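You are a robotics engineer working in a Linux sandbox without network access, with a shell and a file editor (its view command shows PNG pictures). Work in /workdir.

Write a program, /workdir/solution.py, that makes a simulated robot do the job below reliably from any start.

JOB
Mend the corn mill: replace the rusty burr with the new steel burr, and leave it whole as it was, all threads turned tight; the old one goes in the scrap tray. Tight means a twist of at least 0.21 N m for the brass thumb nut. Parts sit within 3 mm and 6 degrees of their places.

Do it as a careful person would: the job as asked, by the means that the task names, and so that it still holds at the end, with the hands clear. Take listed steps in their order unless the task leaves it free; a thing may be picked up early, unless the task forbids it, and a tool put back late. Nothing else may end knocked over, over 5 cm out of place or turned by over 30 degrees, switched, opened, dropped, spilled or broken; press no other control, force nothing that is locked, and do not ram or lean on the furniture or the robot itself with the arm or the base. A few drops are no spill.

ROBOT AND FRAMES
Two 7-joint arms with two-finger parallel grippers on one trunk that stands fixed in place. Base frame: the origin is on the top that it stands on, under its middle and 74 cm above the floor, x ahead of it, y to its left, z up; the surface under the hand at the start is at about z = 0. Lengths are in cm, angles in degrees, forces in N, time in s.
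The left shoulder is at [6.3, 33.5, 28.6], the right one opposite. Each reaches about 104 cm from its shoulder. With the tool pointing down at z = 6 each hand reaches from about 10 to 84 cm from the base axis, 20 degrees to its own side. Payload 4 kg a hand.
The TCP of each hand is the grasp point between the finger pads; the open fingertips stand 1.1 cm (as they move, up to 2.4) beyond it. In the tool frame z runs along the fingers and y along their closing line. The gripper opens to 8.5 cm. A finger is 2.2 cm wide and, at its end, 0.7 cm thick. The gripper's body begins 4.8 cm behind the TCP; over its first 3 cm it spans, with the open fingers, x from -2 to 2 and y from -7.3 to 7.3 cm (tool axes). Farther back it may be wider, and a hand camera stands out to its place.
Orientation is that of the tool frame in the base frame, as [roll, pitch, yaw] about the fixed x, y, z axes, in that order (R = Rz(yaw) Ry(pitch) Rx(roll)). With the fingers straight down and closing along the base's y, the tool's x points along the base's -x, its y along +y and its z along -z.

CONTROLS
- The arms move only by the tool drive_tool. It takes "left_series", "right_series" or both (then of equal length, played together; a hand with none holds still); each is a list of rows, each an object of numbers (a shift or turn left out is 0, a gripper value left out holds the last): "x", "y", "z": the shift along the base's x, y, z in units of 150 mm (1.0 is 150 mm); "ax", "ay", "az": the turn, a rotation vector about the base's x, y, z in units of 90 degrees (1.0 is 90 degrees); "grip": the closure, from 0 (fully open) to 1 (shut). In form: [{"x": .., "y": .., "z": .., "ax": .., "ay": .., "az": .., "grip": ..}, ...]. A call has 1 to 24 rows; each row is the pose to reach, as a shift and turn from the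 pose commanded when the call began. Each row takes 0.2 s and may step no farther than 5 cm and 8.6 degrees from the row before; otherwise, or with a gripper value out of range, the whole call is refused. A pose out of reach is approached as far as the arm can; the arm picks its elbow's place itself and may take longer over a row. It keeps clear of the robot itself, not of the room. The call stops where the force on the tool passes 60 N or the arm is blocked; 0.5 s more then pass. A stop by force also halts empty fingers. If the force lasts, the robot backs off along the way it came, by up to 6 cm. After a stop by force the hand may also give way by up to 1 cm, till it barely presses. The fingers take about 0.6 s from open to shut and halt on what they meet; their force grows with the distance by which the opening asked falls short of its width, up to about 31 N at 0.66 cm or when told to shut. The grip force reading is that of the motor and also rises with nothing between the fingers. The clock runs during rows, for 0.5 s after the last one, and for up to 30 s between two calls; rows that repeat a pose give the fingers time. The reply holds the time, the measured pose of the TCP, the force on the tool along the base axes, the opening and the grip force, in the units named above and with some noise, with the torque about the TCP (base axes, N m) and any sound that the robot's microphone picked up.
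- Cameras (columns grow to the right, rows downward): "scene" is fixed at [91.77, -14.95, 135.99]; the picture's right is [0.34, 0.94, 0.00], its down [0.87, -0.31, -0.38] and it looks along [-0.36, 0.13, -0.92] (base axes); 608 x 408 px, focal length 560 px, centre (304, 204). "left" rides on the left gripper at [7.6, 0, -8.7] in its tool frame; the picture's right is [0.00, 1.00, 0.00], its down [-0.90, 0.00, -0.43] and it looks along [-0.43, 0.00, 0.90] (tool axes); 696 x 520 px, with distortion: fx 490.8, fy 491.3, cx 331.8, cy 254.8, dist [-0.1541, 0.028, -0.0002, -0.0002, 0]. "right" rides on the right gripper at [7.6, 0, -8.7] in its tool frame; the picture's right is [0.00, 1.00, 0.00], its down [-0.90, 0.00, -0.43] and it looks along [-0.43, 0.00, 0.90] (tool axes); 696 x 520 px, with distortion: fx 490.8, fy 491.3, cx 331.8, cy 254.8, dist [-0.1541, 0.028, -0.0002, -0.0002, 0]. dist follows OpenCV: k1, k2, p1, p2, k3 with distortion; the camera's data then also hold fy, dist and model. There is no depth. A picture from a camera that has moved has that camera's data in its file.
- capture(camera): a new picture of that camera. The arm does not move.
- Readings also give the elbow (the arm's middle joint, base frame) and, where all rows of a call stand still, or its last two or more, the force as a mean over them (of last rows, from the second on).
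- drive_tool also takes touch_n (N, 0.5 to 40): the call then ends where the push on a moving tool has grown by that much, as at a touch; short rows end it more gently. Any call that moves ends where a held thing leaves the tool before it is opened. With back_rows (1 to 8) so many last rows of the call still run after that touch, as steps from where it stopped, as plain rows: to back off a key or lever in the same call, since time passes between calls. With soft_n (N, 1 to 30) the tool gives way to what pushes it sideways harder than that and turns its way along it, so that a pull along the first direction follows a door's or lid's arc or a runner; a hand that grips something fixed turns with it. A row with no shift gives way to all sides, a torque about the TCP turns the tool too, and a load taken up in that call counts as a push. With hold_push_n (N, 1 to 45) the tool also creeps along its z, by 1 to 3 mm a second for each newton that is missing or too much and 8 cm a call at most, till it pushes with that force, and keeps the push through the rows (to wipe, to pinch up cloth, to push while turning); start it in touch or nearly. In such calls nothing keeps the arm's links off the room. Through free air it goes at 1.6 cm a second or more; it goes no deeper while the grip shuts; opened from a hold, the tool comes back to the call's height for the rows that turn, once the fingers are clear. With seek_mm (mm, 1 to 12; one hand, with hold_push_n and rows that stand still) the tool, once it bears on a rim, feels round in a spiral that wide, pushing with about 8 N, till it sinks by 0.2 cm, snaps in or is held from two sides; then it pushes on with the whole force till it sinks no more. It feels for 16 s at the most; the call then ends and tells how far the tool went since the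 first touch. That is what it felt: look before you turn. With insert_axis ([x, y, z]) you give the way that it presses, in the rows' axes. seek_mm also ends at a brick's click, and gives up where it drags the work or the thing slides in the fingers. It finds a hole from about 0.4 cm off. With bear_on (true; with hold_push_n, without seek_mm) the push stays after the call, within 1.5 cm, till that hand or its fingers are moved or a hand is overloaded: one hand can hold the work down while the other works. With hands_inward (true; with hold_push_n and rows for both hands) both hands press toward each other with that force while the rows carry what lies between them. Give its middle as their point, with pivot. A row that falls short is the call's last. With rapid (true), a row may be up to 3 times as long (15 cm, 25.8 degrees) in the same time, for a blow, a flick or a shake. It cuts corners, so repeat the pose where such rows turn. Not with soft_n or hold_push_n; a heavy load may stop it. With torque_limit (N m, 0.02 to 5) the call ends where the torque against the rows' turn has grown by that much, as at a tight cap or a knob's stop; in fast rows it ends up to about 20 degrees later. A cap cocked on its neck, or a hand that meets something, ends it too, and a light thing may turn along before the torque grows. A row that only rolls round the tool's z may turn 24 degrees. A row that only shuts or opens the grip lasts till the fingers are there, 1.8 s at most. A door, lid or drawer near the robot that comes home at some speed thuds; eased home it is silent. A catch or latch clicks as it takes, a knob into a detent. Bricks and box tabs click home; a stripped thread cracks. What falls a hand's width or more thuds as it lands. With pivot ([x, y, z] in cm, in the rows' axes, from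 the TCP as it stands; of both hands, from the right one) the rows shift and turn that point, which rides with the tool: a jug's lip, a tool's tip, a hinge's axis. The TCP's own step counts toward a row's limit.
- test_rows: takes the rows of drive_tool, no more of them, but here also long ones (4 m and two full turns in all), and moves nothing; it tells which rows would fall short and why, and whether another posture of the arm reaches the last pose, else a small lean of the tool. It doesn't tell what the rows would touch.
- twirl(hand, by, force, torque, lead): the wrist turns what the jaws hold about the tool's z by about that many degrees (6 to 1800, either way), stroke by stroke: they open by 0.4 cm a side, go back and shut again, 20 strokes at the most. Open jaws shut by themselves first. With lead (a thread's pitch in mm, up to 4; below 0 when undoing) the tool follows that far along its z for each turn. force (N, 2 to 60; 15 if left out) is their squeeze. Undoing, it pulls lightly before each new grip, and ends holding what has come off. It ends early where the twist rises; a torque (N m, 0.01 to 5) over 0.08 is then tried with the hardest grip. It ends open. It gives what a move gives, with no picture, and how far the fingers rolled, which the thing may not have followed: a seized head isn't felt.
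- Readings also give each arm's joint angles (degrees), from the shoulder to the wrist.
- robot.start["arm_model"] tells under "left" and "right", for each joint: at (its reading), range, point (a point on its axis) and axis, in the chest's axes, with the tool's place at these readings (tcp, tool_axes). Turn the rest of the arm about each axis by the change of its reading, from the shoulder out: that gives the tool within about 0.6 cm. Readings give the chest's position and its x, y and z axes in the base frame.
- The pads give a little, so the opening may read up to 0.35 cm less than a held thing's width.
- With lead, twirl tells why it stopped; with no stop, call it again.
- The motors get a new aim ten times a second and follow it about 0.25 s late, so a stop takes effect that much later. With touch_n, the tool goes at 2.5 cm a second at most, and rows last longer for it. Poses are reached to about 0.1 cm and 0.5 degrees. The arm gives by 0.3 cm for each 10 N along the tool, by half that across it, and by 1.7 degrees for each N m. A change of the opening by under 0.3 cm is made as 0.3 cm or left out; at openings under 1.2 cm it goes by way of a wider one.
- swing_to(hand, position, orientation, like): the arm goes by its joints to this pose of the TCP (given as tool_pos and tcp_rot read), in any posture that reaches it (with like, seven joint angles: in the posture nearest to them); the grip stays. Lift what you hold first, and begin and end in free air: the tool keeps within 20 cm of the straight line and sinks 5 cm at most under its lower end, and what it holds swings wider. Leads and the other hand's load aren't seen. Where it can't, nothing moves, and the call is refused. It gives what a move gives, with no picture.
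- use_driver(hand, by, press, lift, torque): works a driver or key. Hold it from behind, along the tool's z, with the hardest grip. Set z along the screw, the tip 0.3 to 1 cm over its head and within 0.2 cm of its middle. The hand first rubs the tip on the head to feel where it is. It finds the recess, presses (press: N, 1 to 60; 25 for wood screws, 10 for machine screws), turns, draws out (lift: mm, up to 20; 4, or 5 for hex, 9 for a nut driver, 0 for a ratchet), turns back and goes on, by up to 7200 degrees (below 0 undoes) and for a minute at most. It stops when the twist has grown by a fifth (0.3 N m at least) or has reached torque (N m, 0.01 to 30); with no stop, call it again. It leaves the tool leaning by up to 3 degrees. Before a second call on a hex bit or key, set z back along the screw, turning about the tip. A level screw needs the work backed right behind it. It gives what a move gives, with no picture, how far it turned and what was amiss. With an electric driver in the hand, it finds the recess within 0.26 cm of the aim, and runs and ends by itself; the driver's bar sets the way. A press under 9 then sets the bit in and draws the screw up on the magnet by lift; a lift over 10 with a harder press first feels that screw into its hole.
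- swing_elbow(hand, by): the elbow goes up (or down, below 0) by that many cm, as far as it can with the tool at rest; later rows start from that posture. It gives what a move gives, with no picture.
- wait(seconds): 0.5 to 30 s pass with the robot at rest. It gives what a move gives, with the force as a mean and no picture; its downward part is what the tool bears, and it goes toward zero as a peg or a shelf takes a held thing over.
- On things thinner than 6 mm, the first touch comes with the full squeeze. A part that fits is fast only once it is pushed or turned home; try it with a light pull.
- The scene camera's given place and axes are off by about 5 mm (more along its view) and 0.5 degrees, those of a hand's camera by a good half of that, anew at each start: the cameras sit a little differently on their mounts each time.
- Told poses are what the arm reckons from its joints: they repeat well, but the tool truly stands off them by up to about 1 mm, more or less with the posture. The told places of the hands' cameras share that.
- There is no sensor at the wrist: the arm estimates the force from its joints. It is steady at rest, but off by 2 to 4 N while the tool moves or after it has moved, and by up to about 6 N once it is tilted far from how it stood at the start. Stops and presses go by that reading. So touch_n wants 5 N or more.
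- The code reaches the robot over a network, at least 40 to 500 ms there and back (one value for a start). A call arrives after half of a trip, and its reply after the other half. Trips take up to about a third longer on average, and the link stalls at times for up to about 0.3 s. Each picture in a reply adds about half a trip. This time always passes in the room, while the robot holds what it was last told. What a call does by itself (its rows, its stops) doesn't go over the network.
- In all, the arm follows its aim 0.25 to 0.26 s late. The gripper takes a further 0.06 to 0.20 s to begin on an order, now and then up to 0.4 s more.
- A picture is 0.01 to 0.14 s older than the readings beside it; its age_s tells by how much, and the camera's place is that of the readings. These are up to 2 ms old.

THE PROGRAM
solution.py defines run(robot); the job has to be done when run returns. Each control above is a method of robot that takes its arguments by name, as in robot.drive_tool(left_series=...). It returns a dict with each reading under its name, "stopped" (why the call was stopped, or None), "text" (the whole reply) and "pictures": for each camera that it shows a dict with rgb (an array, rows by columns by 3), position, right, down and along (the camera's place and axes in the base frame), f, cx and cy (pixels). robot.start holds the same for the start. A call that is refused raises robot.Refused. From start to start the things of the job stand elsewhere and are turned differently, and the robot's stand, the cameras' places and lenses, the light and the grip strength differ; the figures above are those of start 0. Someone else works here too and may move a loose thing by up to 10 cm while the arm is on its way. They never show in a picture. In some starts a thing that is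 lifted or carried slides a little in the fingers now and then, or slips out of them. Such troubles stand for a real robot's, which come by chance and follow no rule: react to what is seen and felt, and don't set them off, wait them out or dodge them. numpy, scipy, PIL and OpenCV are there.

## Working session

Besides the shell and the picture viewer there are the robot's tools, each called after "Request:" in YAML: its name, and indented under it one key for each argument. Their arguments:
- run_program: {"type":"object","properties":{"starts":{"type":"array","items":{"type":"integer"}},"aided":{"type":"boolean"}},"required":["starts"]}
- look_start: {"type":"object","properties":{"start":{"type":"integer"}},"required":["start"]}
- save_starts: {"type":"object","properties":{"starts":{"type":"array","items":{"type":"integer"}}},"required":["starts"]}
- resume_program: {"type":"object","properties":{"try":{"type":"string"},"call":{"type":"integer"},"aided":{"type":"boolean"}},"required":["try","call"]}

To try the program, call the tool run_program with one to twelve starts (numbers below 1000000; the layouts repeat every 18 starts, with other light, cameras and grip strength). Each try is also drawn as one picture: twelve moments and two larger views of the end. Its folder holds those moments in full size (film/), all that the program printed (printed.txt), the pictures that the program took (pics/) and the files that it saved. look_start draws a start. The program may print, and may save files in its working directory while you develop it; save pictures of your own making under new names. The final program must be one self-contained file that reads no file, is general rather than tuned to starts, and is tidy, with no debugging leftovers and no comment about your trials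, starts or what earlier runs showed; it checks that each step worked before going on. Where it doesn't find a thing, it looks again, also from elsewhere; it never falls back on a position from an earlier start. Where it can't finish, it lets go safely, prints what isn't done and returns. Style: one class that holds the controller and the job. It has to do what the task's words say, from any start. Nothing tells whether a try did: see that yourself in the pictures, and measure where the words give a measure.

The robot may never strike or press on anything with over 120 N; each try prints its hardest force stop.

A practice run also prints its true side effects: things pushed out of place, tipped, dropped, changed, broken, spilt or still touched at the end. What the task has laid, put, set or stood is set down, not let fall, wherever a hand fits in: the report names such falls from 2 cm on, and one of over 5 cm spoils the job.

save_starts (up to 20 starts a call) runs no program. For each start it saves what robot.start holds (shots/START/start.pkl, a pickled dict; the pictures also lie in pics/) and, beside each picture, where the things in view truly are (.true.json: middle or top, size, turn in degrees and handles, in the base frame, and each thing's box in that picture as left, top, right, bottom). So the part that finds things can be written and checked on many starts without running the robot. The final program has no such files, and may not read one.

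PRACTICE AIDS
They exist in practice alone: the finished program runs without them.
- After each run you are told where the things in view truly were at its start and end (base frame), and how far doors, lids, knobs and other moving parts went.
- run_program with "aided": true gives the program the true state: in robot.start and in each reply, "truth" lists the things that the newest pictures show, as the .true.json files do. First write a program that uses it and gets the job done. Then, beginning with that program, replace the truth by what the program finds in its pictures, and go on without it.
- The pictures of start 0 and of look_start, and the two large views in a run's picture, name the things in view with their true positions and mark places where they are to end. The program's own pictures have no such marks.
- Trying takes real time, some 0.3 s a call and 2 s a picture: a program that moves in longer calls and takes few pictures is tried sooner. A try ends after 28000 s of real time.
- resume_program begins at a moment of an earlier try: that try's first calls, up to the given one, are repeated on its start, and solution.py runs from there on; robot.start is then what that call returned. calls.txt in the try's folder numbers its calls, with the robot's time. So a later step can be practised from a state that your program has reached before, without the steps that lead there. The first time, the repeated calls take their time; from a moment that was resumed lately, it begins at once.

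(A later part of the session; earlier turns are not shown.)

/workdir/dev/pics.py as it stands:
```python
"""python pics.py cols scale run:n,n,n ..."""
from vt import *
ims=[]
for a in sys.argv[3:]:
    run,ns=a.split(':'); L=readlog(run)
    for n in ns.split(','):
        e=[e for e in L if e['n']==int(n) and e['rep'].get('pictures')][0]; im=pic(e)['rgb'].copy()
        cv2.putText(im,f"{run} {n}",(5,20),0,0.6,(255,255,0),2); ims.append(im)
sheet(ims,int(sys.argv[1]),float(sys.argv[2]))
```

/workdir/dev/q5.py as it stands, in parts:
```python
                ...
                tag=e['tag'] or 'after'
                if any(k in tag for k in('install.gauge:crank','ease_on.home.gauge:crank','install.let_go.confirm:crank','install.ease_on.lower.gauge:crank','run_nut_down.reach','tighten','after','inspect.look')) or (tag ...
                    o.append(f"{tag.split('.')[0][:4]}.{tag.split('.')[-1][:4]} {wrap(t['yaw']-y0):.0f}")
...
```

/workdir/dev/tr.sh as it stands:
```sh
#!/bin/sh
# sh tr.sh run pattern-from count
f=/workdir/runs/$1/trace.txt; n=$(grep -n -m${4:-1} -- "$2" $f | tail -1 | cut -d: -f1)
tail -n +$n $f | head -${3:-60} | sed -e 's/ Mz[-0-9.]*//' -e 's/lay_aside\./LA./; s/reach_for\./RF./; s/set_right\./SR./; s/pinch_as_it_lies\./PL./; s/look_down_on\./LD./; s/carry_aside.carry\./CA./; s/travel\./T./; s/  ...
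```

```bash
cd /workdir; sh dev/tr.sh 013_start56 "DROP crank" 44; echo ......; sh dev/tr.sh 013_start57 "DROP crank" 30
```

```text
   DROP crank row 6 45.16 -11.05 21.51 29.16 -2.87 0.07
86 t226 LA.CA.T.move._series2:crank  [44.54 -12.58 17.63 | 44 -3.1 -0.1] F2 -1 -0 w2.44 J7 31 -33 96 19 62 -1 e65  ['heard: thud']
87 t227 LA.CA.T.move._series2.jaws:crank  [44.53 -12.59 17.60 | 45 -3.1 -0.1] F2 -1 -0 w0.0 J7 31 -33 96 19 62 -1 e65  
!!! Trouble: dropped crank
88 t228 recover.jaws  [44.53 -12.60 17.60 | 45 -3.1 -0.1] F1 -1 -0 w1.0 J7 31 -33 96 19 62 -1 e65  
89 t230 recover.move  [44.53 -12.64 24.65 | 45 -2.9 -0.1] F0 -1 -1 w1.0 J6 26 -34 89 16 72 2 e67  
90 t232 LA.SR.awkward.where.LD.T.move:crank  [37.88 -15.62 34.81 | 30 20.1 -0.2] F1 -2 0 w1.0 J-10 -8 -32 108 -7 58 10 e70  
91 PIC LA.SR.awkward.where.look_down_on:crank
      fit crank [57.16 -5.42 0.00] yaw -144.0 tilt 0.0 e0.71 c1.00 ERR -0.00 0.10 0.00 yaw 0.0 tt0
92 t238 LA.SR.awkward.where.glimpse.LD.T.move:crank  [55.78 -6.19 17.92 | 29 5.1 0.2] F1 -1 -2 w1.0 J12 41 -30 77 22 62 -15 e61  
93 PIC LA.SR.awkward.where.glimpse.look_down_on:crank
      fit crank [57.14 -5.46 0.00] yaw -143.9 tilt 0.0 e0.87 c1.00 ERR -0.02 0.06 0.00 yaw 0.1 tt0
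94 t245 LA.SR.PL.RF.T.move:crank  [49.09 -11.42 12.05 | -54 0.1 0.1] F1 -2 0 w5.56 J21 35 -8 95 6 50 -86 e63  
95 PIC LA.SR.PL.RF.confirm:crank
      fit crank [57.18 -5.44 0.00] yaw -144.2 tilt 0.0 e0.75 c1.00 ERR 0.01 0.08 0.00 yaw -0.2 tt0
96 t250 LA.SR.PL.RF.move:crank  [49.04 -11.35 7.54 | -54 0.1 0.1] F1 -1 -0 w4.56 J21 40 -9 97 8 44 -88 e61  
97 PIC LA.SR.PL.RF.confirm:crank
      fit crank [57.21 -5.43 0.00] yaw 35.7 tilt 0.0 e0.87 c0.73 ERR 0.04 0.09 0.00 yaw 179.7 tt0
!!! Trouble: the crank has moved
98 t255 recover.move  [49.07 -11.37 14.55 | -54 0.1 0.2] F2 -0 1 w4.56 J20 33 -9 93 6 54 -86 e64  
99 t257 LA.SR.PL.RF.T.move:crank  [65.09 0.68 11.90 | -54 15.1 -0.2] F1 -3 -1 w5.56 J36 62 1 41 15 78 -94 e49  
100 PIC LA.SR.PL.RF.confirm:crank
      fit crank [57.13 -5.45 0.00] yaw -143.8 tilt 0.0 e0.77 c1.00 ERR -0.03 0.07 0.00 yaw 0.2 tt0
!!! Trouble: the crank has moved
101 t262 recover.move  [65.11 0.68 19.03 | -54 15.0 0.2] F1 -1 -1 w5.56 J36 59 1 33 14 88 -91 e50  
102 t264 LA.SR.PL.RF.T.move:crank  [48.78 -11.17 11.96 | -54 15.1 -0.1] F1 -2 -0 w5.56 J37 35 1 97 19 50 -103 e63  
103 PIC LA.SR.PL.RF.confirm:crank
      fit crank [57.19 -5.41 0.00] yaw -144.2 tilt 0.0 e0.75 c1.00 ERR 0.03 0.11 0.00 yaw -0.2 tt0
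104 t270 LA.SR.PL.RF.move:crank  [48.84 -10.95 7.46 | -54 15.1 -0.1] F2 -2 -1 w4.56 J38 40 2 99 20 44 -105 e61  
105 PIC LA.SR.PL.RF.confirm:crank
      fit crank [57.20 -5.43 0.00] yaw 36.3 tilt 0.0 e0.82 c0.73 ERR 0.04 0.09 0.00 yaw -179.7 tt0
!!! Trouble: the crank has moved
106 t274 recover.move  [48.90 -11.04 14.51 | -54 15.1 0.0] F2 -2 -1 w4.56 J36 33 -0 95 19 54 -102 e64  
107 t276 LA.SR.PL.RF.T.move:crank  [65.05 0.72 11.93 | -54 15.0 -0.3] F1 -0 0 w5.56 J36 62 0 41 15 78 -93 e49  
108 PIC LA.SR.PL.RF.confirm:crank
      fit crank [57.16 -5.45 0.00] yaw -143.8 tilt 0.0 e0.76 c1.00 ERR -0.01 0.07 0.00 yaw 0.2 tt0
!!! Trouble: the crank has moved
109 t281 recover.move  [64.98 0.73 18.95 | -54 15.0 0.0] F-0 -1 -1 w5.56 J37 59 1 33 14 88 -90 e50  
110 t284 LA.SR.PL.RF.T.move:crank  [49.08 -11.48 12.05 | -54 0.2 0.2] F0 -1 0 w5.56 J21 35 -9 95 7 50 -86 e63  
111 PIC LA.SR.PL.RF.confirm:crank
      fit crank [57.18 -5.44 0.00] yaw -144.1 tilt 0.0 e0.75 c1.00 ERR 0.01 0.08 0.00 yaw -0.1 tt0
112 t288 LA.SR.PL.RF.move:crank  [49.05 -11.32 7.55 | -54 0.2 0.1] F-1 -1 -0 w4.56 J22 39 -8 97 7 44 -87 e61  
113 PIC LA.SR.PL.RF.confirm:crank
      fit crank [57.19 -5.44 0.00] yaw 35.6 tilt 0.0 e0.87 c0.73 ERR 0.03 0.08 0.00 yaw 179.6 tt0
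......
   DROP crank row 11 46.83 8.94 21.09 70.62 -2.26 0.13
86 t214 LA.CA.T.move._series2:crank  [47.00 9.71 21.10 | 86 -2.4 0.2] F0 -0 2 w2.45 J34 48 -30 57 23 82 27 e57  
87 t215 LA.CA.T.move._series2.jaws:crank  [47.01 9.68 21.10 | 86 -2.3 0.2] F0 -0 1 w0.0 J34 48 -30 57 23 82 27 e57  
!!! Trouble: dropped crank
88 t216 recover.jaws  [47.01 9.69 21.10 | 86 -2.3 0.2] F0 -0 1 w0.99 J34 48 -30 57 23 82 27 e57  
89 t217 recover.move  [46.99 9.71 28.07 | 86 -2.2 0.2] F1 2 0 w0.99 J36 46 -30 47 22 93 29 e58  
90 t219 LA.SR.awkward.where.LD.T.move:crank  [45.19 2.79 36.57 | 78 19.6 -0.2] F2 2 1 w0.99 J9 24 -41 75 5 70 32 e67  
91 PIC LA.SR.awkward.where.look_down_on:crank
      fit crank [56.40 1.06 1.30] yaw 82.0 tilt 82.0 e0.40 c0.79 ERR 0.23 -0.22 -1.22 yaw 5.0 tt90
92 t225 LA.SR.awkward.where.glimpse.LD.T.move:crank  [53.82 -4.56 18.18 | 65 19.8 0.1] F-1 1 1 w0.99 J3 35 -32 93 9 41 31 e63  
93 PIC LA.SR.awkward.where.glimpse.look_down_on:crank
      fit crank [55.69 1.19 1.30] yaw 78.0 tilt 82.0 e0.22 c0.77 NO ERR -0.10 0.04 -1.22 yaw 1.0 tt90
94 t229 LA.SR.awkward.where.LD.T.move:crank  [52.44 -3.33 33.03 | 108 34.7 -0.2] F0 0 -0 w0.99 J-12 43 -57 66 2 76 75 e60  
95 PIC LA.SR.awkward.where.look_down_on:crank
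      fit crank [55.91 1.08 1.30] yaw 79.6 tilt 82.0 e0.31 c0.77 NO ERR -0.04 -0.12 -1.22 yaw 2.6 tt90
96 t235 LA.SR.awkward.where.glimpse.LD.T.move:crank  [53.29 -4.55 18.20 | 65 19.8 0.1] F-0 -0 1 w0.99 J3 34 -32 94 8 41 31 e64  
97 PIC LA.SR.awkward.where.glimpse.look_down_on:crank
      fit crank [55.71 1.18 1.30] yaw 78.1 tilt 82.0 e0.25 c0.77 NO ERR -0.09 0.02 -1.22 yaw 1.1 tt90
98 PIC LA.SR.awkward.where.look_at_scene:crank
      fit crank [56.02 0.58 1.30] yaw 76.1 tilt 82.0 e0.36 c0.62 NO ERR 0.40 -0.52 -1.22 yaw -0.9 tt90
99 t244 LA.SR.awkward.where.LD.T.move:crank  [30.90 15.86 33.00 | -12 34.9 0.1] F1 2 -0 w0.99 J104 35 42 71 12 76 -83 e63  
100 PIC LA.SR.awkward.where.look_down_on:crank
      fit crank [57.03 0.18 0.00] yaw 84.7 tilt 0.0 e0.41 c1.00 ERR 3.28 -1.44 -0.20 yaw 7.7 tt90
101 t251 LA.SR.awkward.where.glimpse.LD.T.move:crank  [55.37 0.23 18.03 | 4 5.0 0.1] F1 1 1 w0.99 J47 42 23 70 -14 66 -21 e60  
102 PIC LA.SR.awkward.where.glimpse.look_down_on:crank
      fit crank [54.53 1.40 1.30] yaw 71.3 tilt 82.0 e0.31 c0.77 NO ERR -0.63 0.40 -1.22 yaw -5.7 tt90
103 PIC LA.SR.awkward.where.look_at_scene:crank
      fit crank [61.03 22.49 1.30] yaw -104.4 tilt 88.6 e0.48 c0.53 ERR 3.01 11.98 -2.42 yaw 178.6 tt90
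104 t259 LA.SR.awkward.where.glimpse.LD.T.move:crank  [51.04 19.74 16.20 | 16 34.7 0.2] F1 1 -0 w0.99 J78 47 34 80 -1 31 -42 e57  
105 PIC LA.SR.awkward.where.glimpse.look_down_on:crank
```

```bash
cd /workdir; grep -n "SPOT\|fit leaflet\|fit mill" runs/013_start54/trace.txt | head -9 | cut -c1-120; sh dev/tr.sh 013_start54 "^62 " 44
```

```text
1:      fit mill [42.76 -2.63 0.00] yaw 45.4 tilt 0.0 e0.61 c0.74 ERR 0.36 0.17 0.00 yaw 0.4 true tilt 0.0
2:      fit leaflet [27.07 11.12 0.00] yaw 36.2 tilt 0.0 e0.70 c0.75 ERR 0.20 0.33 0.00 yaw 0.2 true tilt 0.0
6:      fit mill [42.04 -2.87 0.00] yaw 44.7 tilt 0.0 e0.47 c0.70 ERR -0.36 -0.07 0.00 yaw -0.3 true tilt 0.0
7:      fit leaflet [26.54 11.38 0.00] yaw 35.3 tilt 0.0 e0.92 c0.93
17:      fit mill [42.43 -2.74 0.06] yaw 44.8 tilt 0.0 e0.58 c0.69 ERR 0.03 0.06 0.06 yaw -0.2 true tilt 0.0 mount 0.04 
20:   SPOT hopper 33 -18 0 45
21:   SPOT crank 57 -2 0 105
22:   SPOT nut 31 6 0 45
62 t160 LA.SR.PL.RF.move:nut  [29.24 -15.61 4.56 | 120 45.0 0.3] F-1 -3 1 w4.37 J-46 80 -72 125 47 43 69 e37  
63 t161 LA.SR.PL.RF.move:nut  [29.27 -15.57 2.56 | 120 45.0 0.3] F-0 -3 1 w4.37 J-46 81 -69 125 49 41 70 e36  
64 t163 LA.SR.PL.pinch.jaws:nut  [29.25 -15.59 2.58 | 120 45.0 0.3] F-1 -4 2 w3.0 J-46 81 -69 125 49 41 70 e36  
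65 t164 LA.SR.PL.lift.move:nut  [29.21 -15.60 5.61 | 120 44.9 0.2] F-0 -1 -1 w3.0 J-46 78 -74 125 45 43 69 e38  
66 t166 LA.SR.CA.travel:nut swing_elbow [29.23 -15.60 5.58 | 120 44.9 0.2] F-1 -2 -1 w3.0 J-42 67 -61 125 25 34 90 e45  
    test LA.SR.CA.T.way_over.reachable:nut right hand would fall short: row 5, 6 (row 5: joint 6 at its end (1 is at the shoulder); short by 4.4 cm and 24.0 degrees; another posture of the a
67 t171 LA.SR.CA.T.move:nut  [32.70 6.98 6.43 | 14 -44.6 -2.1] F-4 7 1 w3.0 J37 70 -20 51 -5 99 -35 e43  
68 t174 LA.SR.move:nut  [32.99 6.63 2.67 | 15 -45.3 0.0] F0 -2 1 w3.0 J36 74 -19 51 -5 96 -32 e41 stopped in row 9 (right hand): the force on the tool changed by as much as was asked; the co
69 t175 LA.SR.jaws:nut  [33.06 6.68 2.69 | 15 -45.3 0.0] F2 -1 2 w4.41 J36 74 -19 51 -5 96 -32 e41  
70 t177 LA.SR.move:nut  [35.17 7.62 7.28 | 18 -48.2 1.9] F2 13 -25 w4.33 J37 76 -20 38 -6 109 -32 e39  
!!! Trouble: the arm fell short
71 t178 recover.move  [34.48 8.04 8.11 | 17 -52.2 2.2] F-0 2 -1 w4.41 J37 78 -20 34 -8 114 -34 e38 stopped in row 2 (right hand): the arm was blocked (hand on something outside); the command
!!! Trouble: stopped in row 2 (right hand): the arm was blocked (hand on something outside); the commanded pose is now the measured one
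72 t180 LA.SR.awkward.where.LD.travel:nut swing_elbow [34.50 8.08 7.91 | 16 -51.5 1.3] F-1 2 -4 w4.41 J40 77 -10 35 -16 114 -31 e38  ['stops so far: 1']
73 t183 LA.SR.awkward.where.LD.T.move:nut  [29.19 4.95 28.64 | 27 6.0 0.5] F2 0 -1 w4.41 J51 17 -13 91 7 67 -39 e69  ['stops so far: 1']
74 PIC LA.SR.awkward.where.look_down_on:nut
      fit nut [32.25 6.25 1.50] yaw -164.1 tilt 90.0 e0.49 c1.00 ERR -0.02 0.10 -0.10 yaw 0.0 tt90
75 t187 LA.SR.awkward.where.glimpse.LD.T.move:nut  [26.80 3.41 18.37 | 26 21.1 0.7] F1 -0 1 w4.41 J67 15 -4 120 29 33 -68 e69  ['stops so far: 1']
76 PIC LA.SR.awkward.where.glimpse.look_down_on:nut
      fit nut [32.29 6.33 1.50] yaw -164.4 tilt 90.0 e0.45 c1.00 ERR 0.02 0.18 -0.10 yaw 0.0 tt90
77 t191 LA.SR.PL.RF.T.move:nut  [30.45 5.76 9.76 | 14 31.0 0.8] F-1 -2 2 w5.4 J98 34 32 124 43 12 -100 e63  ['stops so far: 1']
78 PIC LA.SR.PL.RF.confirm:nut
      fit nut [32.31 6.25 1.50] yaw -164.7 tilt 90.0 e0.45 c1.00 ERR 0.04 0.11 -0.10 yaw 0.0 tt90
79 t194 LA.SR.PL.RF.move:nut  [30.49 5.65 5.25 | 14 31.2 0.8] F0 -2 4 w4.41 J102 43 38 125 42 3 -104 e59  ['stops so far: 1']
80 PIC LA.SR.PL.RF.confirm:nut
      fit nut [32.27 6.27 1.50] yaw -164.3 tilt 90.0 e0.45 c1.00 ERR 0.01 0.13 -0.10 yaw 0.0 tt90
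81 t198 LA.SR.PL.RF.move:nut  [30.51 5.68 4.75 | 14 31.2 0.8] F-0 0 2 w4.41 J102 44 39 125 42 1 -104 e58  ['stops so far: 1']
82 t199 LA.SR.PL.RF.move:nut  [30.48 5.70 2.73 | 14 31.2 0.8] F0 0 2 w4.41 J103 48 40 126 41 -3 -104 e56  ['stops so far: 1']
83 t201 LA.SR.PL.pinch.jaws:nut  [30.45 5.71 2.72 | 14 31.2 0.8] F1 -0 2 w3.04 J103 48 40 126 41 -3 -104 e56  ['stops so far: 1']
84 t202 LA.SR.PL.lift.move:nut  [30.47 5.67 5.76 | 14 31.1 0.9] F-0 -1 0 w3.04 J102 42 38 125 42 3 -102 e60  ['stops so far: 1']
85 t206 LA.SR.CA.T.move:nut  [32.21 7.03 7.18 | 11 -40.2 -4.5] F-5 6 21 w3.04 J41 65 -12 57 -9 94 -34 e47  ['stops so far: 1']
!!! Trouble: the arm fell short
86 t208 recover.lift.move  [32.32 6.48 9.06 | 12 -42.8 -1.4] F1 -2 -0 w3.04 J38 64 -13 57 -11 96 -33 e47  ['stops so far: 1']
!!! Trouble: the arm fell short
87 t210 LA.SR.CA.T.move:nut  [32.28 6.99 7.37 | 12 -40.7 -4.3] F-6 5 24 w3.04 J41 65 -11 56 -9 95 -34 e46  ['stops so far: 1']
!!! Trouble: the arm fell short
88 t211 recover.lift.move  [32.36 6.41 9.21 | 13 -43.7 -0.9] F1 -1 -3 w3.04 J38 65 -13 56 -11 98 -32 e47  ['stops so far: 1']
!!! Trouble: the arm fell short
89 t213 LA.SR.CA.T.move:nut  [32.28 7.04 7.35 | 12 -40.9 -4.1] F-6 6 24 w3.04 J41 65 -11 56 -10 96 -34 e46  ['stops so far: 1']
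!!! Trouble: the arm fell short
90 t214 recover.lift.move  [32.32 6.44 9.12 | 13 -43.7 -0.9] F-2 -2 -2 w3.04 J39 65 -12 56 -11 98 -32 e47  ['stops so far: 1']
!!! Trouble: the arm fell short
91 t216 LA.SR.CA.T.move:nut  [32.24 7.04 7.31 | 12 -40.9 -4.1] F-6 6 22 w3.04 J41 65 -11 56 -10 95 -33 e46  ['stops so far: 1']
!!! Trouble: the arm fell short
```

```bash
cd /workdir; grep -n "SPOT\|fit leaflet\|fit mill\|RESULT" runs/013_start49/trace.txt | head -14 | cut -c1-120; n=$(grep -n -m1 "fell short" runs/013_start49/trace.txt | cut -d: -f1); sed -n "$((n-14)),$((n+16))p" runs/013_start49/trace.txt | sed -e 's/ Mz[-0-9.]*//' -e 's/lay_aside\./LA./; s/reach_for\./RF./; s/set_right\./SR./; s/pinch_as_it_lies\./PL./; s/look_down_on\./LD./; s/carry_aside.carry\./CA./; s/travel\./T./; s/ true tilt / tt/' | cut -c1-200
```

```text
1:      fit mill [16.07 -15.86 0.00] yaw 88.3 tilt 0.0 e0.51 c0.86 ERR -0.93 1.14 0.00 yaw -1.7 true tilt 0.0
2:      fit leaflet [-9.98 -27.24 0.00] yaw 102.9 tilt 0.0 e0.50 c0.75
6:      fit mill [16.93 -16.59 0.00] yaw 89.9 tilt 0.0 e0.53 c0.74 ERR -0.07 0.41 0.00 yaw -0.1 true tilt 0.0
7:      fit leaflet [-7.88 -28.70 0.00] yaw 103.8 tilt 0.0 e0.77 c0.81
17:      fit mill [16.92 -16.91 -0.02] yaw 90.1 tilt 0.0 e0.58 c0.72 ERR -0.08 0.09 -0.02 yaw 0.1 true tilt 0.0 mount 0.
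20:   SPOT hopper -0 -16 0 90
21:   SPOT crank 28 -10 0 90
22:   SPOT nut 28 -26 0 90
341:!!! RESULT nut False  339s []
386:!!! RESULT crank True  58s [([28.0, -4.8, 2.7], 0)]
3049:!!! RESULT hopper False  953s [([5.2, -23.7, 6.2], 117)]
      fit hopper [-9.86 0.99 3.55] yaw -37.6 tilt 68.0 e0.21 c0.92 NO ERR -12.23 22.52 -1.21 yaw 4.4 tt117
268 t652 LA.SR.awkward.where.glimpse.LD.T.move:hopper  [-10.27 7.07 20.43 | -86 20.3 -0.1] F-0 2 -0 w1.01 J38 -15 -83 132 -6 34 -32 e69  
269 PIC LA.SR.awkward.where.glimpse.look_down_on:hopper
      fit hopper [-9.47 1.60 3.55] yaw -36.8 tilt 68.0 e0.18 c0.84 NO ERR -11.81 23.16 -1.21 yaw 5.2 tt117
    test LA.SR.awkward.where.LD.T.way_over.reachable:hopper left hand would fall short: row 1, 2 (row 1: the arm would meet the robot's body; short by 21.7 cm and 23.0 degrees; another posture of the 
    test LA.SR.awkward.where.LD.T.way_over.reachable:hopper left hand would fall short: row 1, 2 (row 1: the arm would meet the robot's body; short by 36.5 cm and 23.0 degrees; another posture of the 
    test LA.SR.awkward.where.LD.T.way_over.reachable:hopper left hand would fall short: row 1 (row 1: the arm would meet the robot's body; short by 44.2 cm and 28.0 degrees; another posture of the arm
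    test LA.SR.awkward.where.LD.T.way_over.reachable:hopper left hand would fall short: row 1 (row 1: the arm would meet the robot's body; short by 47.4 cm and 25.0 degrees; another posture of the arm
    test LA.SR.awkward.where.LD.T.way_over.reachable:hopper left hand would fall short: row 1, 2 (row 1: the arm would meet the robot's body; short by 23.2 cm and 23.0 degrees; another posture of the 
    test LA.SR.awkward.where.LD.T.way_over.reachable:hopper left hand would fall short: row 1, 2 (row 1: the arm would meet the robot's body; short by 36.5 cm and 23.0 degrees; another posture of the 
    test LA.SR.awkward.where.LD.T.way_over.reachable:hopper left hand would fall short: row 1, 2 (row 1: the arm would meet the robot's body; short by 18.4 cm and 19.0 degrees; another posture of the 
    test LA.SR.awkward.where.LD.T.way_over.reachable:hopper left hand would fall short: row 1, 2 (row 1: the arm would meet the robot's body; short by 36.5 cm and 20.0 degrees; another posture of the 
    test LA.SR.awkward.where.LD.T.way_over.reachable:hopper left hand would fall short: row 1 (row 1: the arm would meet the robot's body; short by 37.5 cm and 15.0 degrees; another posture of the arm
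270 t658 LA.SR.awkward.where.LD.T.regroup.move:hopper  [-9.73 6.67 22.11 | -86 20.3 -0.2] F0 2 -3 w1.01 J45 -13 -75 130 -2 37 -34 e69  
!!! Trouble: the arm fell short
    test LA.SR.awkward.where.LD.T.way_over.reachable:hopper left hand would fall short: row 1, 2 (row 1: the arm would meet the robot's body; short by 26.6 cm and 35.0 degrees; another posture of the 
    test LA.SR.awkward.where.LD.T.way_over.reachable:hopper left hand would fall short: row 1 (row 1: the arm would meet the robot's body; short by 53.1 cm and 57.0 degrees; another posture of the arm
    test LA.SR.awkward.where.LD.T.way_over.reachable:hopper left hand would fall short: row 1, 2 (row 1: the arm would meet the robot's body; short by 36.4 cm and 34.0 degrees; another posture of the 
    test LA.SR.awkward.where.LD.T.way_over.reachable:hopper left hand would fall short: row 1 (row 1: the arm would meet the robot's body; short by 52.6 cm and 55.0 degrees; another posture of the arm
    test LA.SR.awkward.where.LD.T.way_over.reachable:hopper left hand would fall short: row 1, 2 (row 1: the arm would meet the robot's body; short by 26.3 cm and 35.0 degrees; another posture of the 
    test LA.SR.awkward.where.LD.T.way_over.reachable:hopper left hand would fall short: row 1, 2 (row 1: the arm would meet the robot's body; short by 36.4 cm and 34.0 degrees; another posture of the 
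    test LA.SR.awkward.where.LD.T.way_over.reachable:hopper left hand would fall short: row 1, 2 (row 1: the arm would meet the robot's body; short by 28.8 cm and 43.0 degrees; no clear posture reache
    test LA.SR.awkward.where.LD.T.way_over.reachable:hopper left hand would fall short: row 1, 2 (row 1: the arm would meet the robot's body; short by 28.8 cm and 47.0 degrees; no clear posture reache
    test LA.SR.awkward.where.LD.T.way_over.reachable:hopper left hand would fall short: row 1, 2 (row 1: the arm would meet the robot's body; short by 36.4 cm and 47.0 degrees; no clear posture reache
    test LA.SR.awkward.where.LD.T.way_over.reachable:hopper left hand would fall short: row 1, 2 (row 1: the arm would meet the robot's body; short by 30.5 cm and 47.0 degrees; no clear posture reache
    test LA.SR.awkward.where.LD.T.way_over.reachable:hopper left hand would fall short: row 1, 2 (row 1: the arm would meet the robot's body; short by 30.5 cm and 43.0 degrees; no clear posture reache
    test LA.SR.awkward.where.LD.T.way_over.reachable:hopper left hand would fall short: row 1, 2 (row 1: the arm would meet the robot's body; short by 36.4 cm and 47.0 degrees; no clear posture reache
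    test LA.SR.awkward.where.LD.T.way_over.reachable:hopper left hand would fall short: row 1, 2 (row 1: the arm would meet the robot's body; short by 30.6 cm and 57.0 degrees; no clear posture reache
    test LA.SR.awkward.where.LD.T.way_over.reachable:hopper left hand would fall short: row 1, 2, 3, 4 (row 1: the arm would meet the robot's body; short by 15.3 cm and 31.0 degrees; no clear posture 
    test LA.SR.awkward.where.LD.T.way_over.reachable:hopper left hand would fall short: row 1, 2, 3, 4 (row 1: the arm would meet the robot's body; short by 18.2 cm and 31.0 degrees; no clear posture 
    test LA.SR.awkward.where.LD.T.way_over.reachable:hopper left hand would fall short: row 1, 2, 3, 4 (row 1: the arm would meet the robot's body; short by 15.7 cm and 38.0 degrees; no clear posture 
```

```bash
cd /workdir; sh dev/tr.sh 013_start56 "DROP rusty" 24; echo ......; sh dev/tr.sh 013_start56 "DROP steel" 46 | grep -v "move\|jaws"; grep RESULT runs/013_start56/trace.txt
```

```text
   DROP rusty burr row 3 58.42 11.93 21.72 12.41 32.95 0.10
167 t402 scrap.carry.T.move._series2:rusty_burr  [67.73 19.50 21.65 | 30 33.0 0.5] F2 -2 -0 w6.36 J36 55 -20 48 31 49 -27 e53  ['heard: thud']
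168 t403 scrap.carry.T.move._series2.jaws:rusty_burr  [67.74 19.54 21.73 | 30 33.1 0.3] F2 -2 -1 w0.0 J36 55 -20 48 31 49 -28 e53  
!!! Trouble: dropped rusty burr
169 t405 recover.jaws  [67.75 19.53 21.71 | 30 33.1 0.3] F2 -2 -1 w1.0 J36 55 -20 48 31 49 -28 e53  
170 t406 recover.move  [67.73 19.52 28.70 | 30 33.1 0.4] F1 -1 0 w1.0 J37 53 -21 38 28 60 -23 e54  
171 t409 scrap.where.LD.T.move:rusty_burr  [55.44 8.86 33.18 | 41 35.2 -0.3] F1 -2 -0 w1.0 J22 26 -29 82 23 41 -16 e66  
172 PIC scrap.where.look_down_on:rusty_burr
      fit rusty burr [59.45 12.28 0.00] yaw 2.2 tilt 0.0 e0.87 c1.00 ERR 0.05 0.08 0.00 yaw 0.2 tt0
173 t414 scrap.where.glimpse.LD.T.move:rusty_burr  [54.76 8.24 16.98 | 41 20.1 -0.1] F1 -1 0 w1.0 J25 41 -26 81 26 43 -18 e61  
174 PIC scrap.where.glimpse.look_down_on:rusty_burr
      fit rusty burr [59.44 12.27 0.00] yaw 2.3 tilt 0.0 e0.94 c1.00 ERR 0.04 0.07 0.00 yaw 0.3 tt0
   SPOT rusty burr 50 19 0 45
175 t420 scrap.take.SR.PL.RF.T.move:rusty_burr  [59.28 12.06 9.38 | 62 14.8 0.0] F0 0 -0 w7.8 J24 59 -33 60 28 54 9 e51  
176 PIC scrap.take.SR.PL.RF.confirm:rusty_burr
      fit rusty burr [59.43 12.25 0.00] yaw 2.3 tilt 0.0 e0.95 c1.00 ERR 0.03 0.05 0.00 yaw 0.3 tt0
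177 t424 scrap.take.SR.PL.RF.move:rusty_burr  [59.31 12.01 4.94 | 62 14.9 0.0] F1 -1 -0 w6.8 J24 62 -32 63 29 48 9 e49  
178 PIC scrap.take.SR.PL.RF.confirm:rusty_burr
      fit rusty burr [59.41 12.28 0.00] yaw 2.3 tilt 0.0 e0.95 c0.81 ERR 0.01 0.08 0.00 yaw 0.3 tt0
179 t428 scrap.take.SR.PL.RF.move:rusty_burr  [59.28 12.11 4.40 | 62 14.9 0.0] F1 -1 -0 w6.8 J24 62 -32 63 29 48 8 e48  
180 t430 scrap.take.SR.PL.RF.move:rusty_burr  [59.30 12.03 2.41 | 63 14.9 0.0] F1 -1 1 w6.8 J24 64 -32 63 30 46 8 e47  
181 t432 scrap.take.SR.PL.pinch.jaws:rusty_burr  [59.28 12.01 2.40 | 62 14.9 -0.1] F1 -2 2 w5.6 J24 64 -32 63 30 46 8 e47  
182 t433 scrap.take.SR.PL.lift.move:rusty_burr  [59.26 12.00 5.37 | 62 14.9 -0.1] F1 -1 -4 w5.6 J24 62 -32 63 29 49 8 e49  
183 t436 scrap.take.SR.CA.T.move:rusty_burr  [50.57 19.03 5.91 | 120 14.9 -0.2] F2 -1 -3 w5.6 J27 70 -50 49 35 68 60 e43  
......
   DROP steel burr row 5 40.70 13.46 30.00 -16.93 0.00 0.00
!!! Trouble: dropped steel burr
246 PIC install.seated.where.look_down_on:steel_burr
      fit steel burr [36.52 8.83 2.20] yaw -164.1 tilt 180.0 e0.54 c1.00 ERR 0.02 0.03 0.00 yaw -6.1 tt180
248 PIC install.seated.where.glimpse.look_down_on:steel_burr
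      fit steel burr [36.51 8.83 2.20] yaw -159.9 tilt 180.0 e0.58 c1.00 ERR 0.01 0.03 0.00 yaw -1.9 tt180
250 PIC install.take.SR.PL.RF.confirm:steel_burr
      fit steel burr [36.49 8.82 0.00] yaw 7.7 tilt 0.0 e0.47 c0.92 ERR -0.01 0.02 0.00 yaw -14.3 tt180
254 PIC install.take.RF.confirm:steel_burr
      fit steel burr [36.52 8.80 0.00] yaw 21.8 tilt 0.0 e0.54 c1.00 ERR 0.02 -0.00 0.00 yaw -0.2 tt180
256 PIC install.take.RF.confirm:steel_burr
      fit steel burr [36.51 8.80 2.20] yaw -157.5 tilt 180.0 e0.49 c1.00 ERR 0.01 0.00 0.00 yaw 0.5 tt180
258 t578 install.take.SR.PL.RF.travel:steel_burr swing_elbow [36.88 9.00 12.56 | -148 32.9 -0.1] F1 1 -1 w6.57 J42 66 -21 41 6 106 156 e46  
261 PIC install.take.SR.PL.RF.confirm:steel_burr
      fit steel burr [36.49 8.81 0.00] yaw -4.8 tilt 0.0 e0.45 c0.86 ERR -0.01 0.01 -0.00 yaw -26.8 tt180
264 PIC install.take.RF.confirm:steel_burr
      fit steel burr [36.50 8.83 0.00] yaw 22.2 tilt 0.0 e0.50 c1.00 ERR -0.00 0.03 0.00 yaw 0.2 tt180
267 PIC install.take.RF.confirm:steel_burr
      fit steel burr [36.54 8.86 0.00] yaw 22.1 tilt 0.0 e0.52 c1.00 ERR 0.04 0.06 -0.00 yaw 0.1 tt180
269 PIC install.take.RF.confirm:steel_burr
      fit steel burr [36.56 8.83 0.00] yaw 22.1 tilt 0.0 e0.49 c1.00 ERR 0.06 0.03 0.00 yaw 0.1 tt180
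273 PIC install.take.gauge:steel_burr
!!! RESULT nut True  47s [([34.5, 7.1, 0.9], 0)]
!!! RESULT crank False  116s [([53.2, -8.4, 2.7], 0)]
!!! RESULT hopper True  65s [([32.6, -4.7, 3.8], 0)]
!!! RESULT rusty burr True  138s [([68.4, 19.8, 1.5], 0)]
!!! RESULT steel burr True  117s [([49.5, 4.2, 7.3], 180)]
```

```bash
cd /workdir; sh dev/tr.sh 013_start52 "DROP steel" 70 | grep -v "move\|jaws\|PIC\| test "; echo ......; sh dev/tr.sh 013_start57 "DROP steel" 40 | grep -v "PIC\| test "
```

```text
   DROP steel burr row 3 24.83 6.38 21.93 -133.98 33.00 0.00
!!! Trouble: dropped steel burr
      fit steel burr [17.05 -6.92 7.67] yaw 92.3 tilt 0.0 e0.16 c1.00 NO ERR -9.55 -10.20 5.97 yaw -3.7 tt90
      fit steel burr [25.97 4.14 2.80] yaw -53.7 tilt 90.0 e0.71 c0.92 ERR 0.02 -0.05 0.00 yaw -29.7 tt90
      fit steel burr [26.11 4.25 2.80] yaw -54.2 tilt 90.0 e0.66 c1.00 ERR 0.15 0.06 0.00 yaw 29.8 tt90
   SPOT steel burr 18 6 0 90
      fit steel burr [25.42 4.91 2.32] yaw -178.8 tilt 168.2 e0.25 c0.75 NO ERR -1.04 1.44 -1.56 yaw 25.2 tt90
!!! Trouble: the steel burr is not where it was
      fit steel burr [26.05 4.23 2.80] yaw -54.3 tilt 90.0 e0.69 c1.00 ERR 0.09 0.04 0.00 yaw 29.7 tt90
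      fit steel burr [26.03 4.18 2.80] yaw -53.8 tilt 90.0 e0.75 c1.00 ERR 0.08 -0.00 0.00 yaw -29.8 tt90
      fit steel burr [25.48 5.13 2.18] yaw -179.1 tilt 168.6 e0.24 c0.75 NO ERR -1.00 1.65 -1.69 yaw 24.9 tt90
!!! Trouble: the steel burr is not where it was
      fit steel burr [27.27 2.42 2.80] yaw -234.5 tilt 90.0 e0.76 c1.00 ERR 0.03 0.01 0.00 yaw 29.5 tt90
      fit steel burr [27.33 2.43 2.80] yaw -233.7 tilt 90.0 e0.57 c0.94 ERR 0.08 0.02 0.00 yaw -29.7 tt90
      fit steel burr [27.36 2.46 2.80] yaw -234.4 tilt 90.0 e0.53 c0.62 ERR 0.12 0.05 0.00 yaw 29.6 tt90
      fit steel burr [26.07 4.19 2.80] yaw -234.2 tilt 90.0 e0.42 c0.57 ERR -1.17 1.78 0.00 yaw 29.8 tt90
      fit steel burr [27.34 2.40 2.80] yaw -234.1 tilt 89.4 e0.50 c0.55 ERR 0.09 -0.01 0.01 yaw 29.9 tt90
      fit steel burr [27.38 2.43 2.80] yaw -234.2 tilt 89.4 e0.57 c0.62 ERR 0.13 0.03 0.01 yaw 29.8 tt90
      fit steel burr [26.06 4.20 2.80] yaw -233.9 tilt 89.4 e0.34 c0.57 NO ERR -1.19 1.79 0.01 yaw -29.9 tt90
!!! Trouble: the steel burr is not where it was
      fit steel burr [25.96 4.22 2.80] yaw -53.5 tilt 90.0 e0.67 c0.92 ERR 0.02 0.03 0.00 yaw -29.5 tt90
      fit steel burr [26.02 4.20 2.80] yaw -53.8 tilt 90.0 e0.72 c1.00 ERR 0.07 0.01 0.00 yaw -29.8 tt90
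      fit steel burr [25.53 5.08 2.20] yaw -179.7 tilt 168.1 e0.23 c0.75 NO ERR -0.95 1.59 -1.68 yaw 24.3 tt90
!!! Trouble: the steel burr is not where it was
......
   DROP steel burr row 3 55.42 2.44 22.58 97.68 33.00 0.00
379 t913 install.carry.T.move._series2:steel_burr  [46.79 -1.33 22.57 | 109 33.1 -0.1] F-0 0 2 w6.35 J-12 43 -55 88 2 56 77 e60  ['heard: thud']
380 t915 install.carry.T.move._series2.jaws:steel_burr  [46.80 -1.33 22.55 | 109 33.1 -0.1] F-0 0 2 w0.0 J-12 43 -55 88 2 56 77 e60  
!!! Trouble: dropped steel burr
381 t916 recover.jaws  [46.80 -1.33 22.55 | 109 33.1 -0.1] F-0 0 2 w0.99 J-12 43 -55 88 2 56 77 e60  
382 t917 recover.move  [46.75 -1.33 29.58 | 109 33.1 -0.2] F-0 -0 -0 w0.99 J-13 38 -57 81 -0 66 74 e62  
383 t919 install.seated.where.LD.T.move:steel_burr  [43.04 -10.16 36.76 | 69 19.9 -0.2] F1 2 0 w0.99 J-20 10 -49 91 -5 67 42 e70  
      fit steel burr [60.76 -2.01 0.00] yaw -11.3 tilt 0.0 e0.99 c1.00 ERR -0.04 0.09 0.00 yaw -0.3 tt0
385 t924 install.seated.where.glimpse.LD.T.move:steel_burr  [55.60 -10.95 14.75 | 60 34.9 0.4] F0 0 1 w0.99 J-20 39 -43 109 -2 16 51 e61  
      fit steel burr [60.78 -2.10 0.00] yaw -11.4 tilt 0.0 e0.99 c0.92 ERR -0.02 0.00 0.00 yaw -0.4 tt0
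387 t929 install.take.RF.T.move:steel_burr  [60.68 -2.52 10.03 | 78 33.0 0.1] F1 1 1 w7.56 J-7 54 -41 86 6 31 59 e54  
      fit steel burr [60.80 -2.11 0.00] yaw -11.4 tilt 0.0 e0.96 c1.00 ERR -0.00 -0.01 0.00 yaw -0.4 tt0
389 t933 install.take.RF.move:steel_burr  [60.64 -2.51 5.53 | 78 33.0 0.1] F0 1 2 w6.57 J-7 58 -40 87 7 26 60 e51  
      fit steel burr [60.81 -2.14 0.00] yaw -11.4 tilt 0.0 e0.96 c1.00 ERR 0.01 -0.04 0.00 yaw -0.4 tt0
391 t936 install.take.RF.move:steel_burr  [60.74 -2.58 5.05 | 78 33.0 0.1] F-0 2 1 w6.57 J-7 59 -40 87 7 26 60 e51  
392 t938 install.take.RF.move:steel_burr  [60.75 -2.55 3.00 | 78 33.0 0.1] F-1 1 2 w6.57 J-6 61 -39 87 8 24 61 e49  
393 t940 install.take.pinch.jaws:steel_burr  [60.75 -2.54 3.02 | 78 33.0 0.0] F-1 1 2 w5.52 J-6 61 -39 87 8 24 61 e49  
      fit steel burr [60.82 -2.12 0.08] yaw -11.6 tilt 0.0 e0.96 c0.92 ERR 0.02 -0.02 0.08 yaw 0.4 tt0
395 t942 install.take.lift.move:steel_burr  [60.71 -2.57 6.07 | 78 32.9 0.1] F-1 -1 -4 w5.52 J-7 58 -40 87 7 27 60 e51  
396 t945 install.carry.T.move:steel_burr  [42.74 -3.16 21.81 | 135 33.2 0.0] F1 1 -2 w5.52 J-11 50 -61 82 10 72 92 e56  
      fit steel burr [42.37 -2.81 18.94] yaw 44.8 tilt 0.2 e0.89 c1.00 ERR -0.03 -0.01 0.04 yaw -0.2 tt0
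398 t947 install.move:steel_burr  [42.75 -3.22 21.11 | 135 32.9 -0.1] F0 2 -1 w5.52 J-11 50 -61 83 10 70 92 e56  
      fit steel burr [42.41 -2.90 18.21] yaw 44.8 tilt 0.1 e0.90 c1.00 ERR 0.01 0.00 0.11 yaw -0.2 tt0
400 t949 install.move:steel_burr  [42.74 -3.18 20.77 | 135 32.9 -0.1] F-1 2 -1 w5.52 J-11 50 -60 83 10 70 92 e56  
401 t955 install.ease_on.lower.move:steel_burr  [42.71 -3.17 9.20 | 135 32.9 0.0] F1 1 -1 w5.52 J-9 60 -55 90 16 57 94 e50 stopped in row 21 (right hand): the force on the tool changed by as
      fit steel burr [42.40 -2.86 6.29] yaw 44.8 tilt 0.1 e0.71 c0.81 ERR 0.00 -0.06 0.09 yaw -0.2 tt0
403 t957 install.let_go.jaws:steel_burr  [42.71 -3.16 9.21 | 135 32.9 -0.1] F-1 0 2 w6.57 J-9 60 -55 90 16 57 94 e50  
404 t958 install.let_go.move:steel_burr  [42.74 -3.18 16.22 | 135 32.8 -0.2] F1 -1 1 w6.57 J-10 54 -58 87 12 64 93 e54  
      fit steel burr [42.39 -2.82 6.20] yaw 44.8 tilt 0.0 e0.86 c0.96 ERR -0.01 -0.02 0.00 yaw -0.2 tt0
!!! RESULT steel burr True  79s [([42.4, -2.8, 7.3], 0)]
!!! end
```

```bash
cd /workdir; grep  "SPOT\|fit leaflet\|fit mill\|fit tray\|fit steel\|RESULT" runs/013_start53/trace.txt | head -12 | cut -c1-100; cd dev; python pics.py 3 0.7 013_start53:75,77 013_start57:91 013_start52:88,92 013_start59:3 && echo ok
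```

```text
      fit mill [52.98 -27.71 0.00] yaw -0.7 tilt 0.0 e0.44 c0.67 ERR -0.02 -0.71 0.00 yaw -0.7 true 
      fit leaflet [44.26 -3.47 0.00] yaw 5.3 tilt 0.0 e0.72 c0.74 ERR -0.72 -0.69 0.00 yaw -1.7 true
      fit mill [52.95 -27.27 0.00] yaw 0.4 tilt 0.0 e0.54 c0.72 ERR -0.05 -0.27 0.00 yaw 0.4 true ti
      fit leaflet [44.97 -10.36 0.00] yaw 7.0 tilt 0.0 e0.21 c0.59 NO
      fit leaflet [44.19 -3.46 0.00] yaw 5.8 tilt 0.0 e0.60 c0.80
      fit mill [52.99 -26.96 -0.06] yaw 0.1 tilt 0.0 e0.56 c0.73 ERR -0.01 0.04 -0.06 yaw 0.1 true t
      fit tray [82.18 -17.15 0.00] yaw -20.1 tilt 0.0 e0.92 c1.00 ERR -0.22 0.15 0.00 yaw -0.1 true 
      fit steel burr [67.34 -26.10 0.00] yaw -12.7 tilt 0.0 e0.78 c1.00 ERR -0.06 0.00 0.00 yaw 2.3 
   SPOT hopper 66 -12 0 0
   SPOT crank 54 -14 0 150
   SPOT nut 42 -16 0 0
!!! RESULT nut True  12s [([41.4, -15.7, 0.9], 0)]
ok
```

View /workdir/view/a.png

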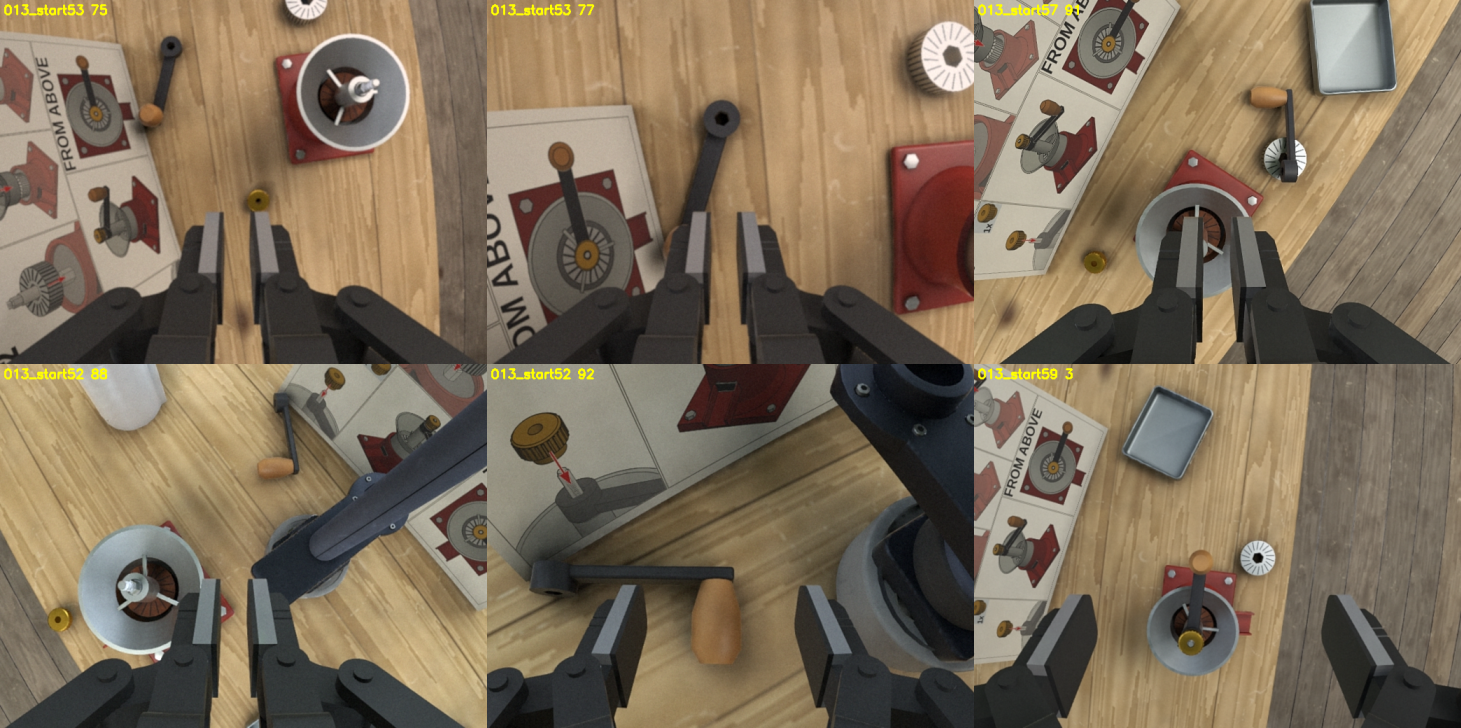

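```bash
cd /workdir; grep -h "" /dev/null; for r in runs/012_start*; do grep -h "nut" $r/printed.txt | cut -c1-170 | head -2; done; echo; for r in runs/01[01]_start*; do awk -v r=$r '/slipped out/{print r": "substr(p,1,110)} {p=$0}' $r/trace.txt; done
```

```text
runs/010_start1: 102 t183 scrap.take.lift.move:rusty_burr  [42.81 -26.65 16.36 | -70 32.7 0.6] F1 3 1 Mz-0.32 w1.32 J27 26 -11 
runs/010_start10: 67 t160 lay_aside.take.lift.move:crank  [17.08 -14.19 21.32 | -90 -0.0 0.0] F-1 -1 -1 Mz-0.13 w0.0 J93 29 25 8
runs/010_start16: 67 t163 lay_aside.take.lift.move:crank  [17.05 -4.25 21.36 | -89 -0.3 -0.1] F-1 0 -0 Mz-0.13 w0.0 J101 19 37 1
runs/010_start9: 156 t305 install.take.lift.move:crank  [54.39 -17.31 5.53 | 150 -0.1 -0.2] F0 1 2 Mz0.05 w0.0 J-7 52 -43 92 42
runs/011_start19: 86 t192 lay_aside.take.lift.move:hopper  [42.86 -26.96 22.77 | 128 0.4 -0.1] F-1 -3 0 Mz-0.1 w0.0 J-42 52 -98 
runs/011_start22: 51 t128 lay_aside.carry.travel.move:nut  [66.45 -20.81 15.42 | 118 0.1 -0.3] F1 1 -0 Mz-0.04 w0.0 J-12 66 -72 
runs/011_start23: 123 t221 install.carry.travel.move:steel_burr  [48.20 -31.94 17.93 | 99 33.1 -0.4] F1 1 -1 Mz0.03 w0.0 J-48 43
runs/011_start23: 195 t313 run_nut_down.install.take.lift.move:nut  [61.99 -28.17 5.87 | 45 -0.3 0.0] F0 0 0 Mz-0.01 w0.0 J-3 50
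runs/011_start23: 208 t329 run_nut_down.install.take.lift.move:nut  [62.09 -28.31 5.91 | 30 0.1 0.2] F-0 -0 -0 Mz-0.03 w0.0 J-2 
runs/011_start28: 125 t211 install.lay_aside.carry.travel.move:steel_burr  [26.19 -12.49 6.34 | 38 -0.0 -0.2] F0 -1 2 Mz-0.05 w4
runs/011_start28: 141 t229 install.lay_aside.set_down.lower.move:steel_burr  [22.16 -4.31 4.59 | 40 -0.2 0.1] F-1 3 2 Mz-0.02 w0
runs/011_start31: 85 t169 lay_aside.take.lift.move:hopper  [16.96 -17.02 19.46 | -82 0.4 0.3] F-0 2 -6 Mz-0.15 w0.77 J93 34 25 8
runs/011_start31: 156 t256 install.carry.travel.move:hopper  [9.64 -16.65 26.41 | 170 0.2 0.1] F-2 1 -3 Mz-0.06 w0.0 J58 36 -50 
runs/011_start34: 169 t328 install.take.lift.move:crank  [2.39 -15.36 5.54 | 150 0.2 0.0] F0 -1 -1 Mz-0.09 w0.0 J70 49 -40 96 39
```

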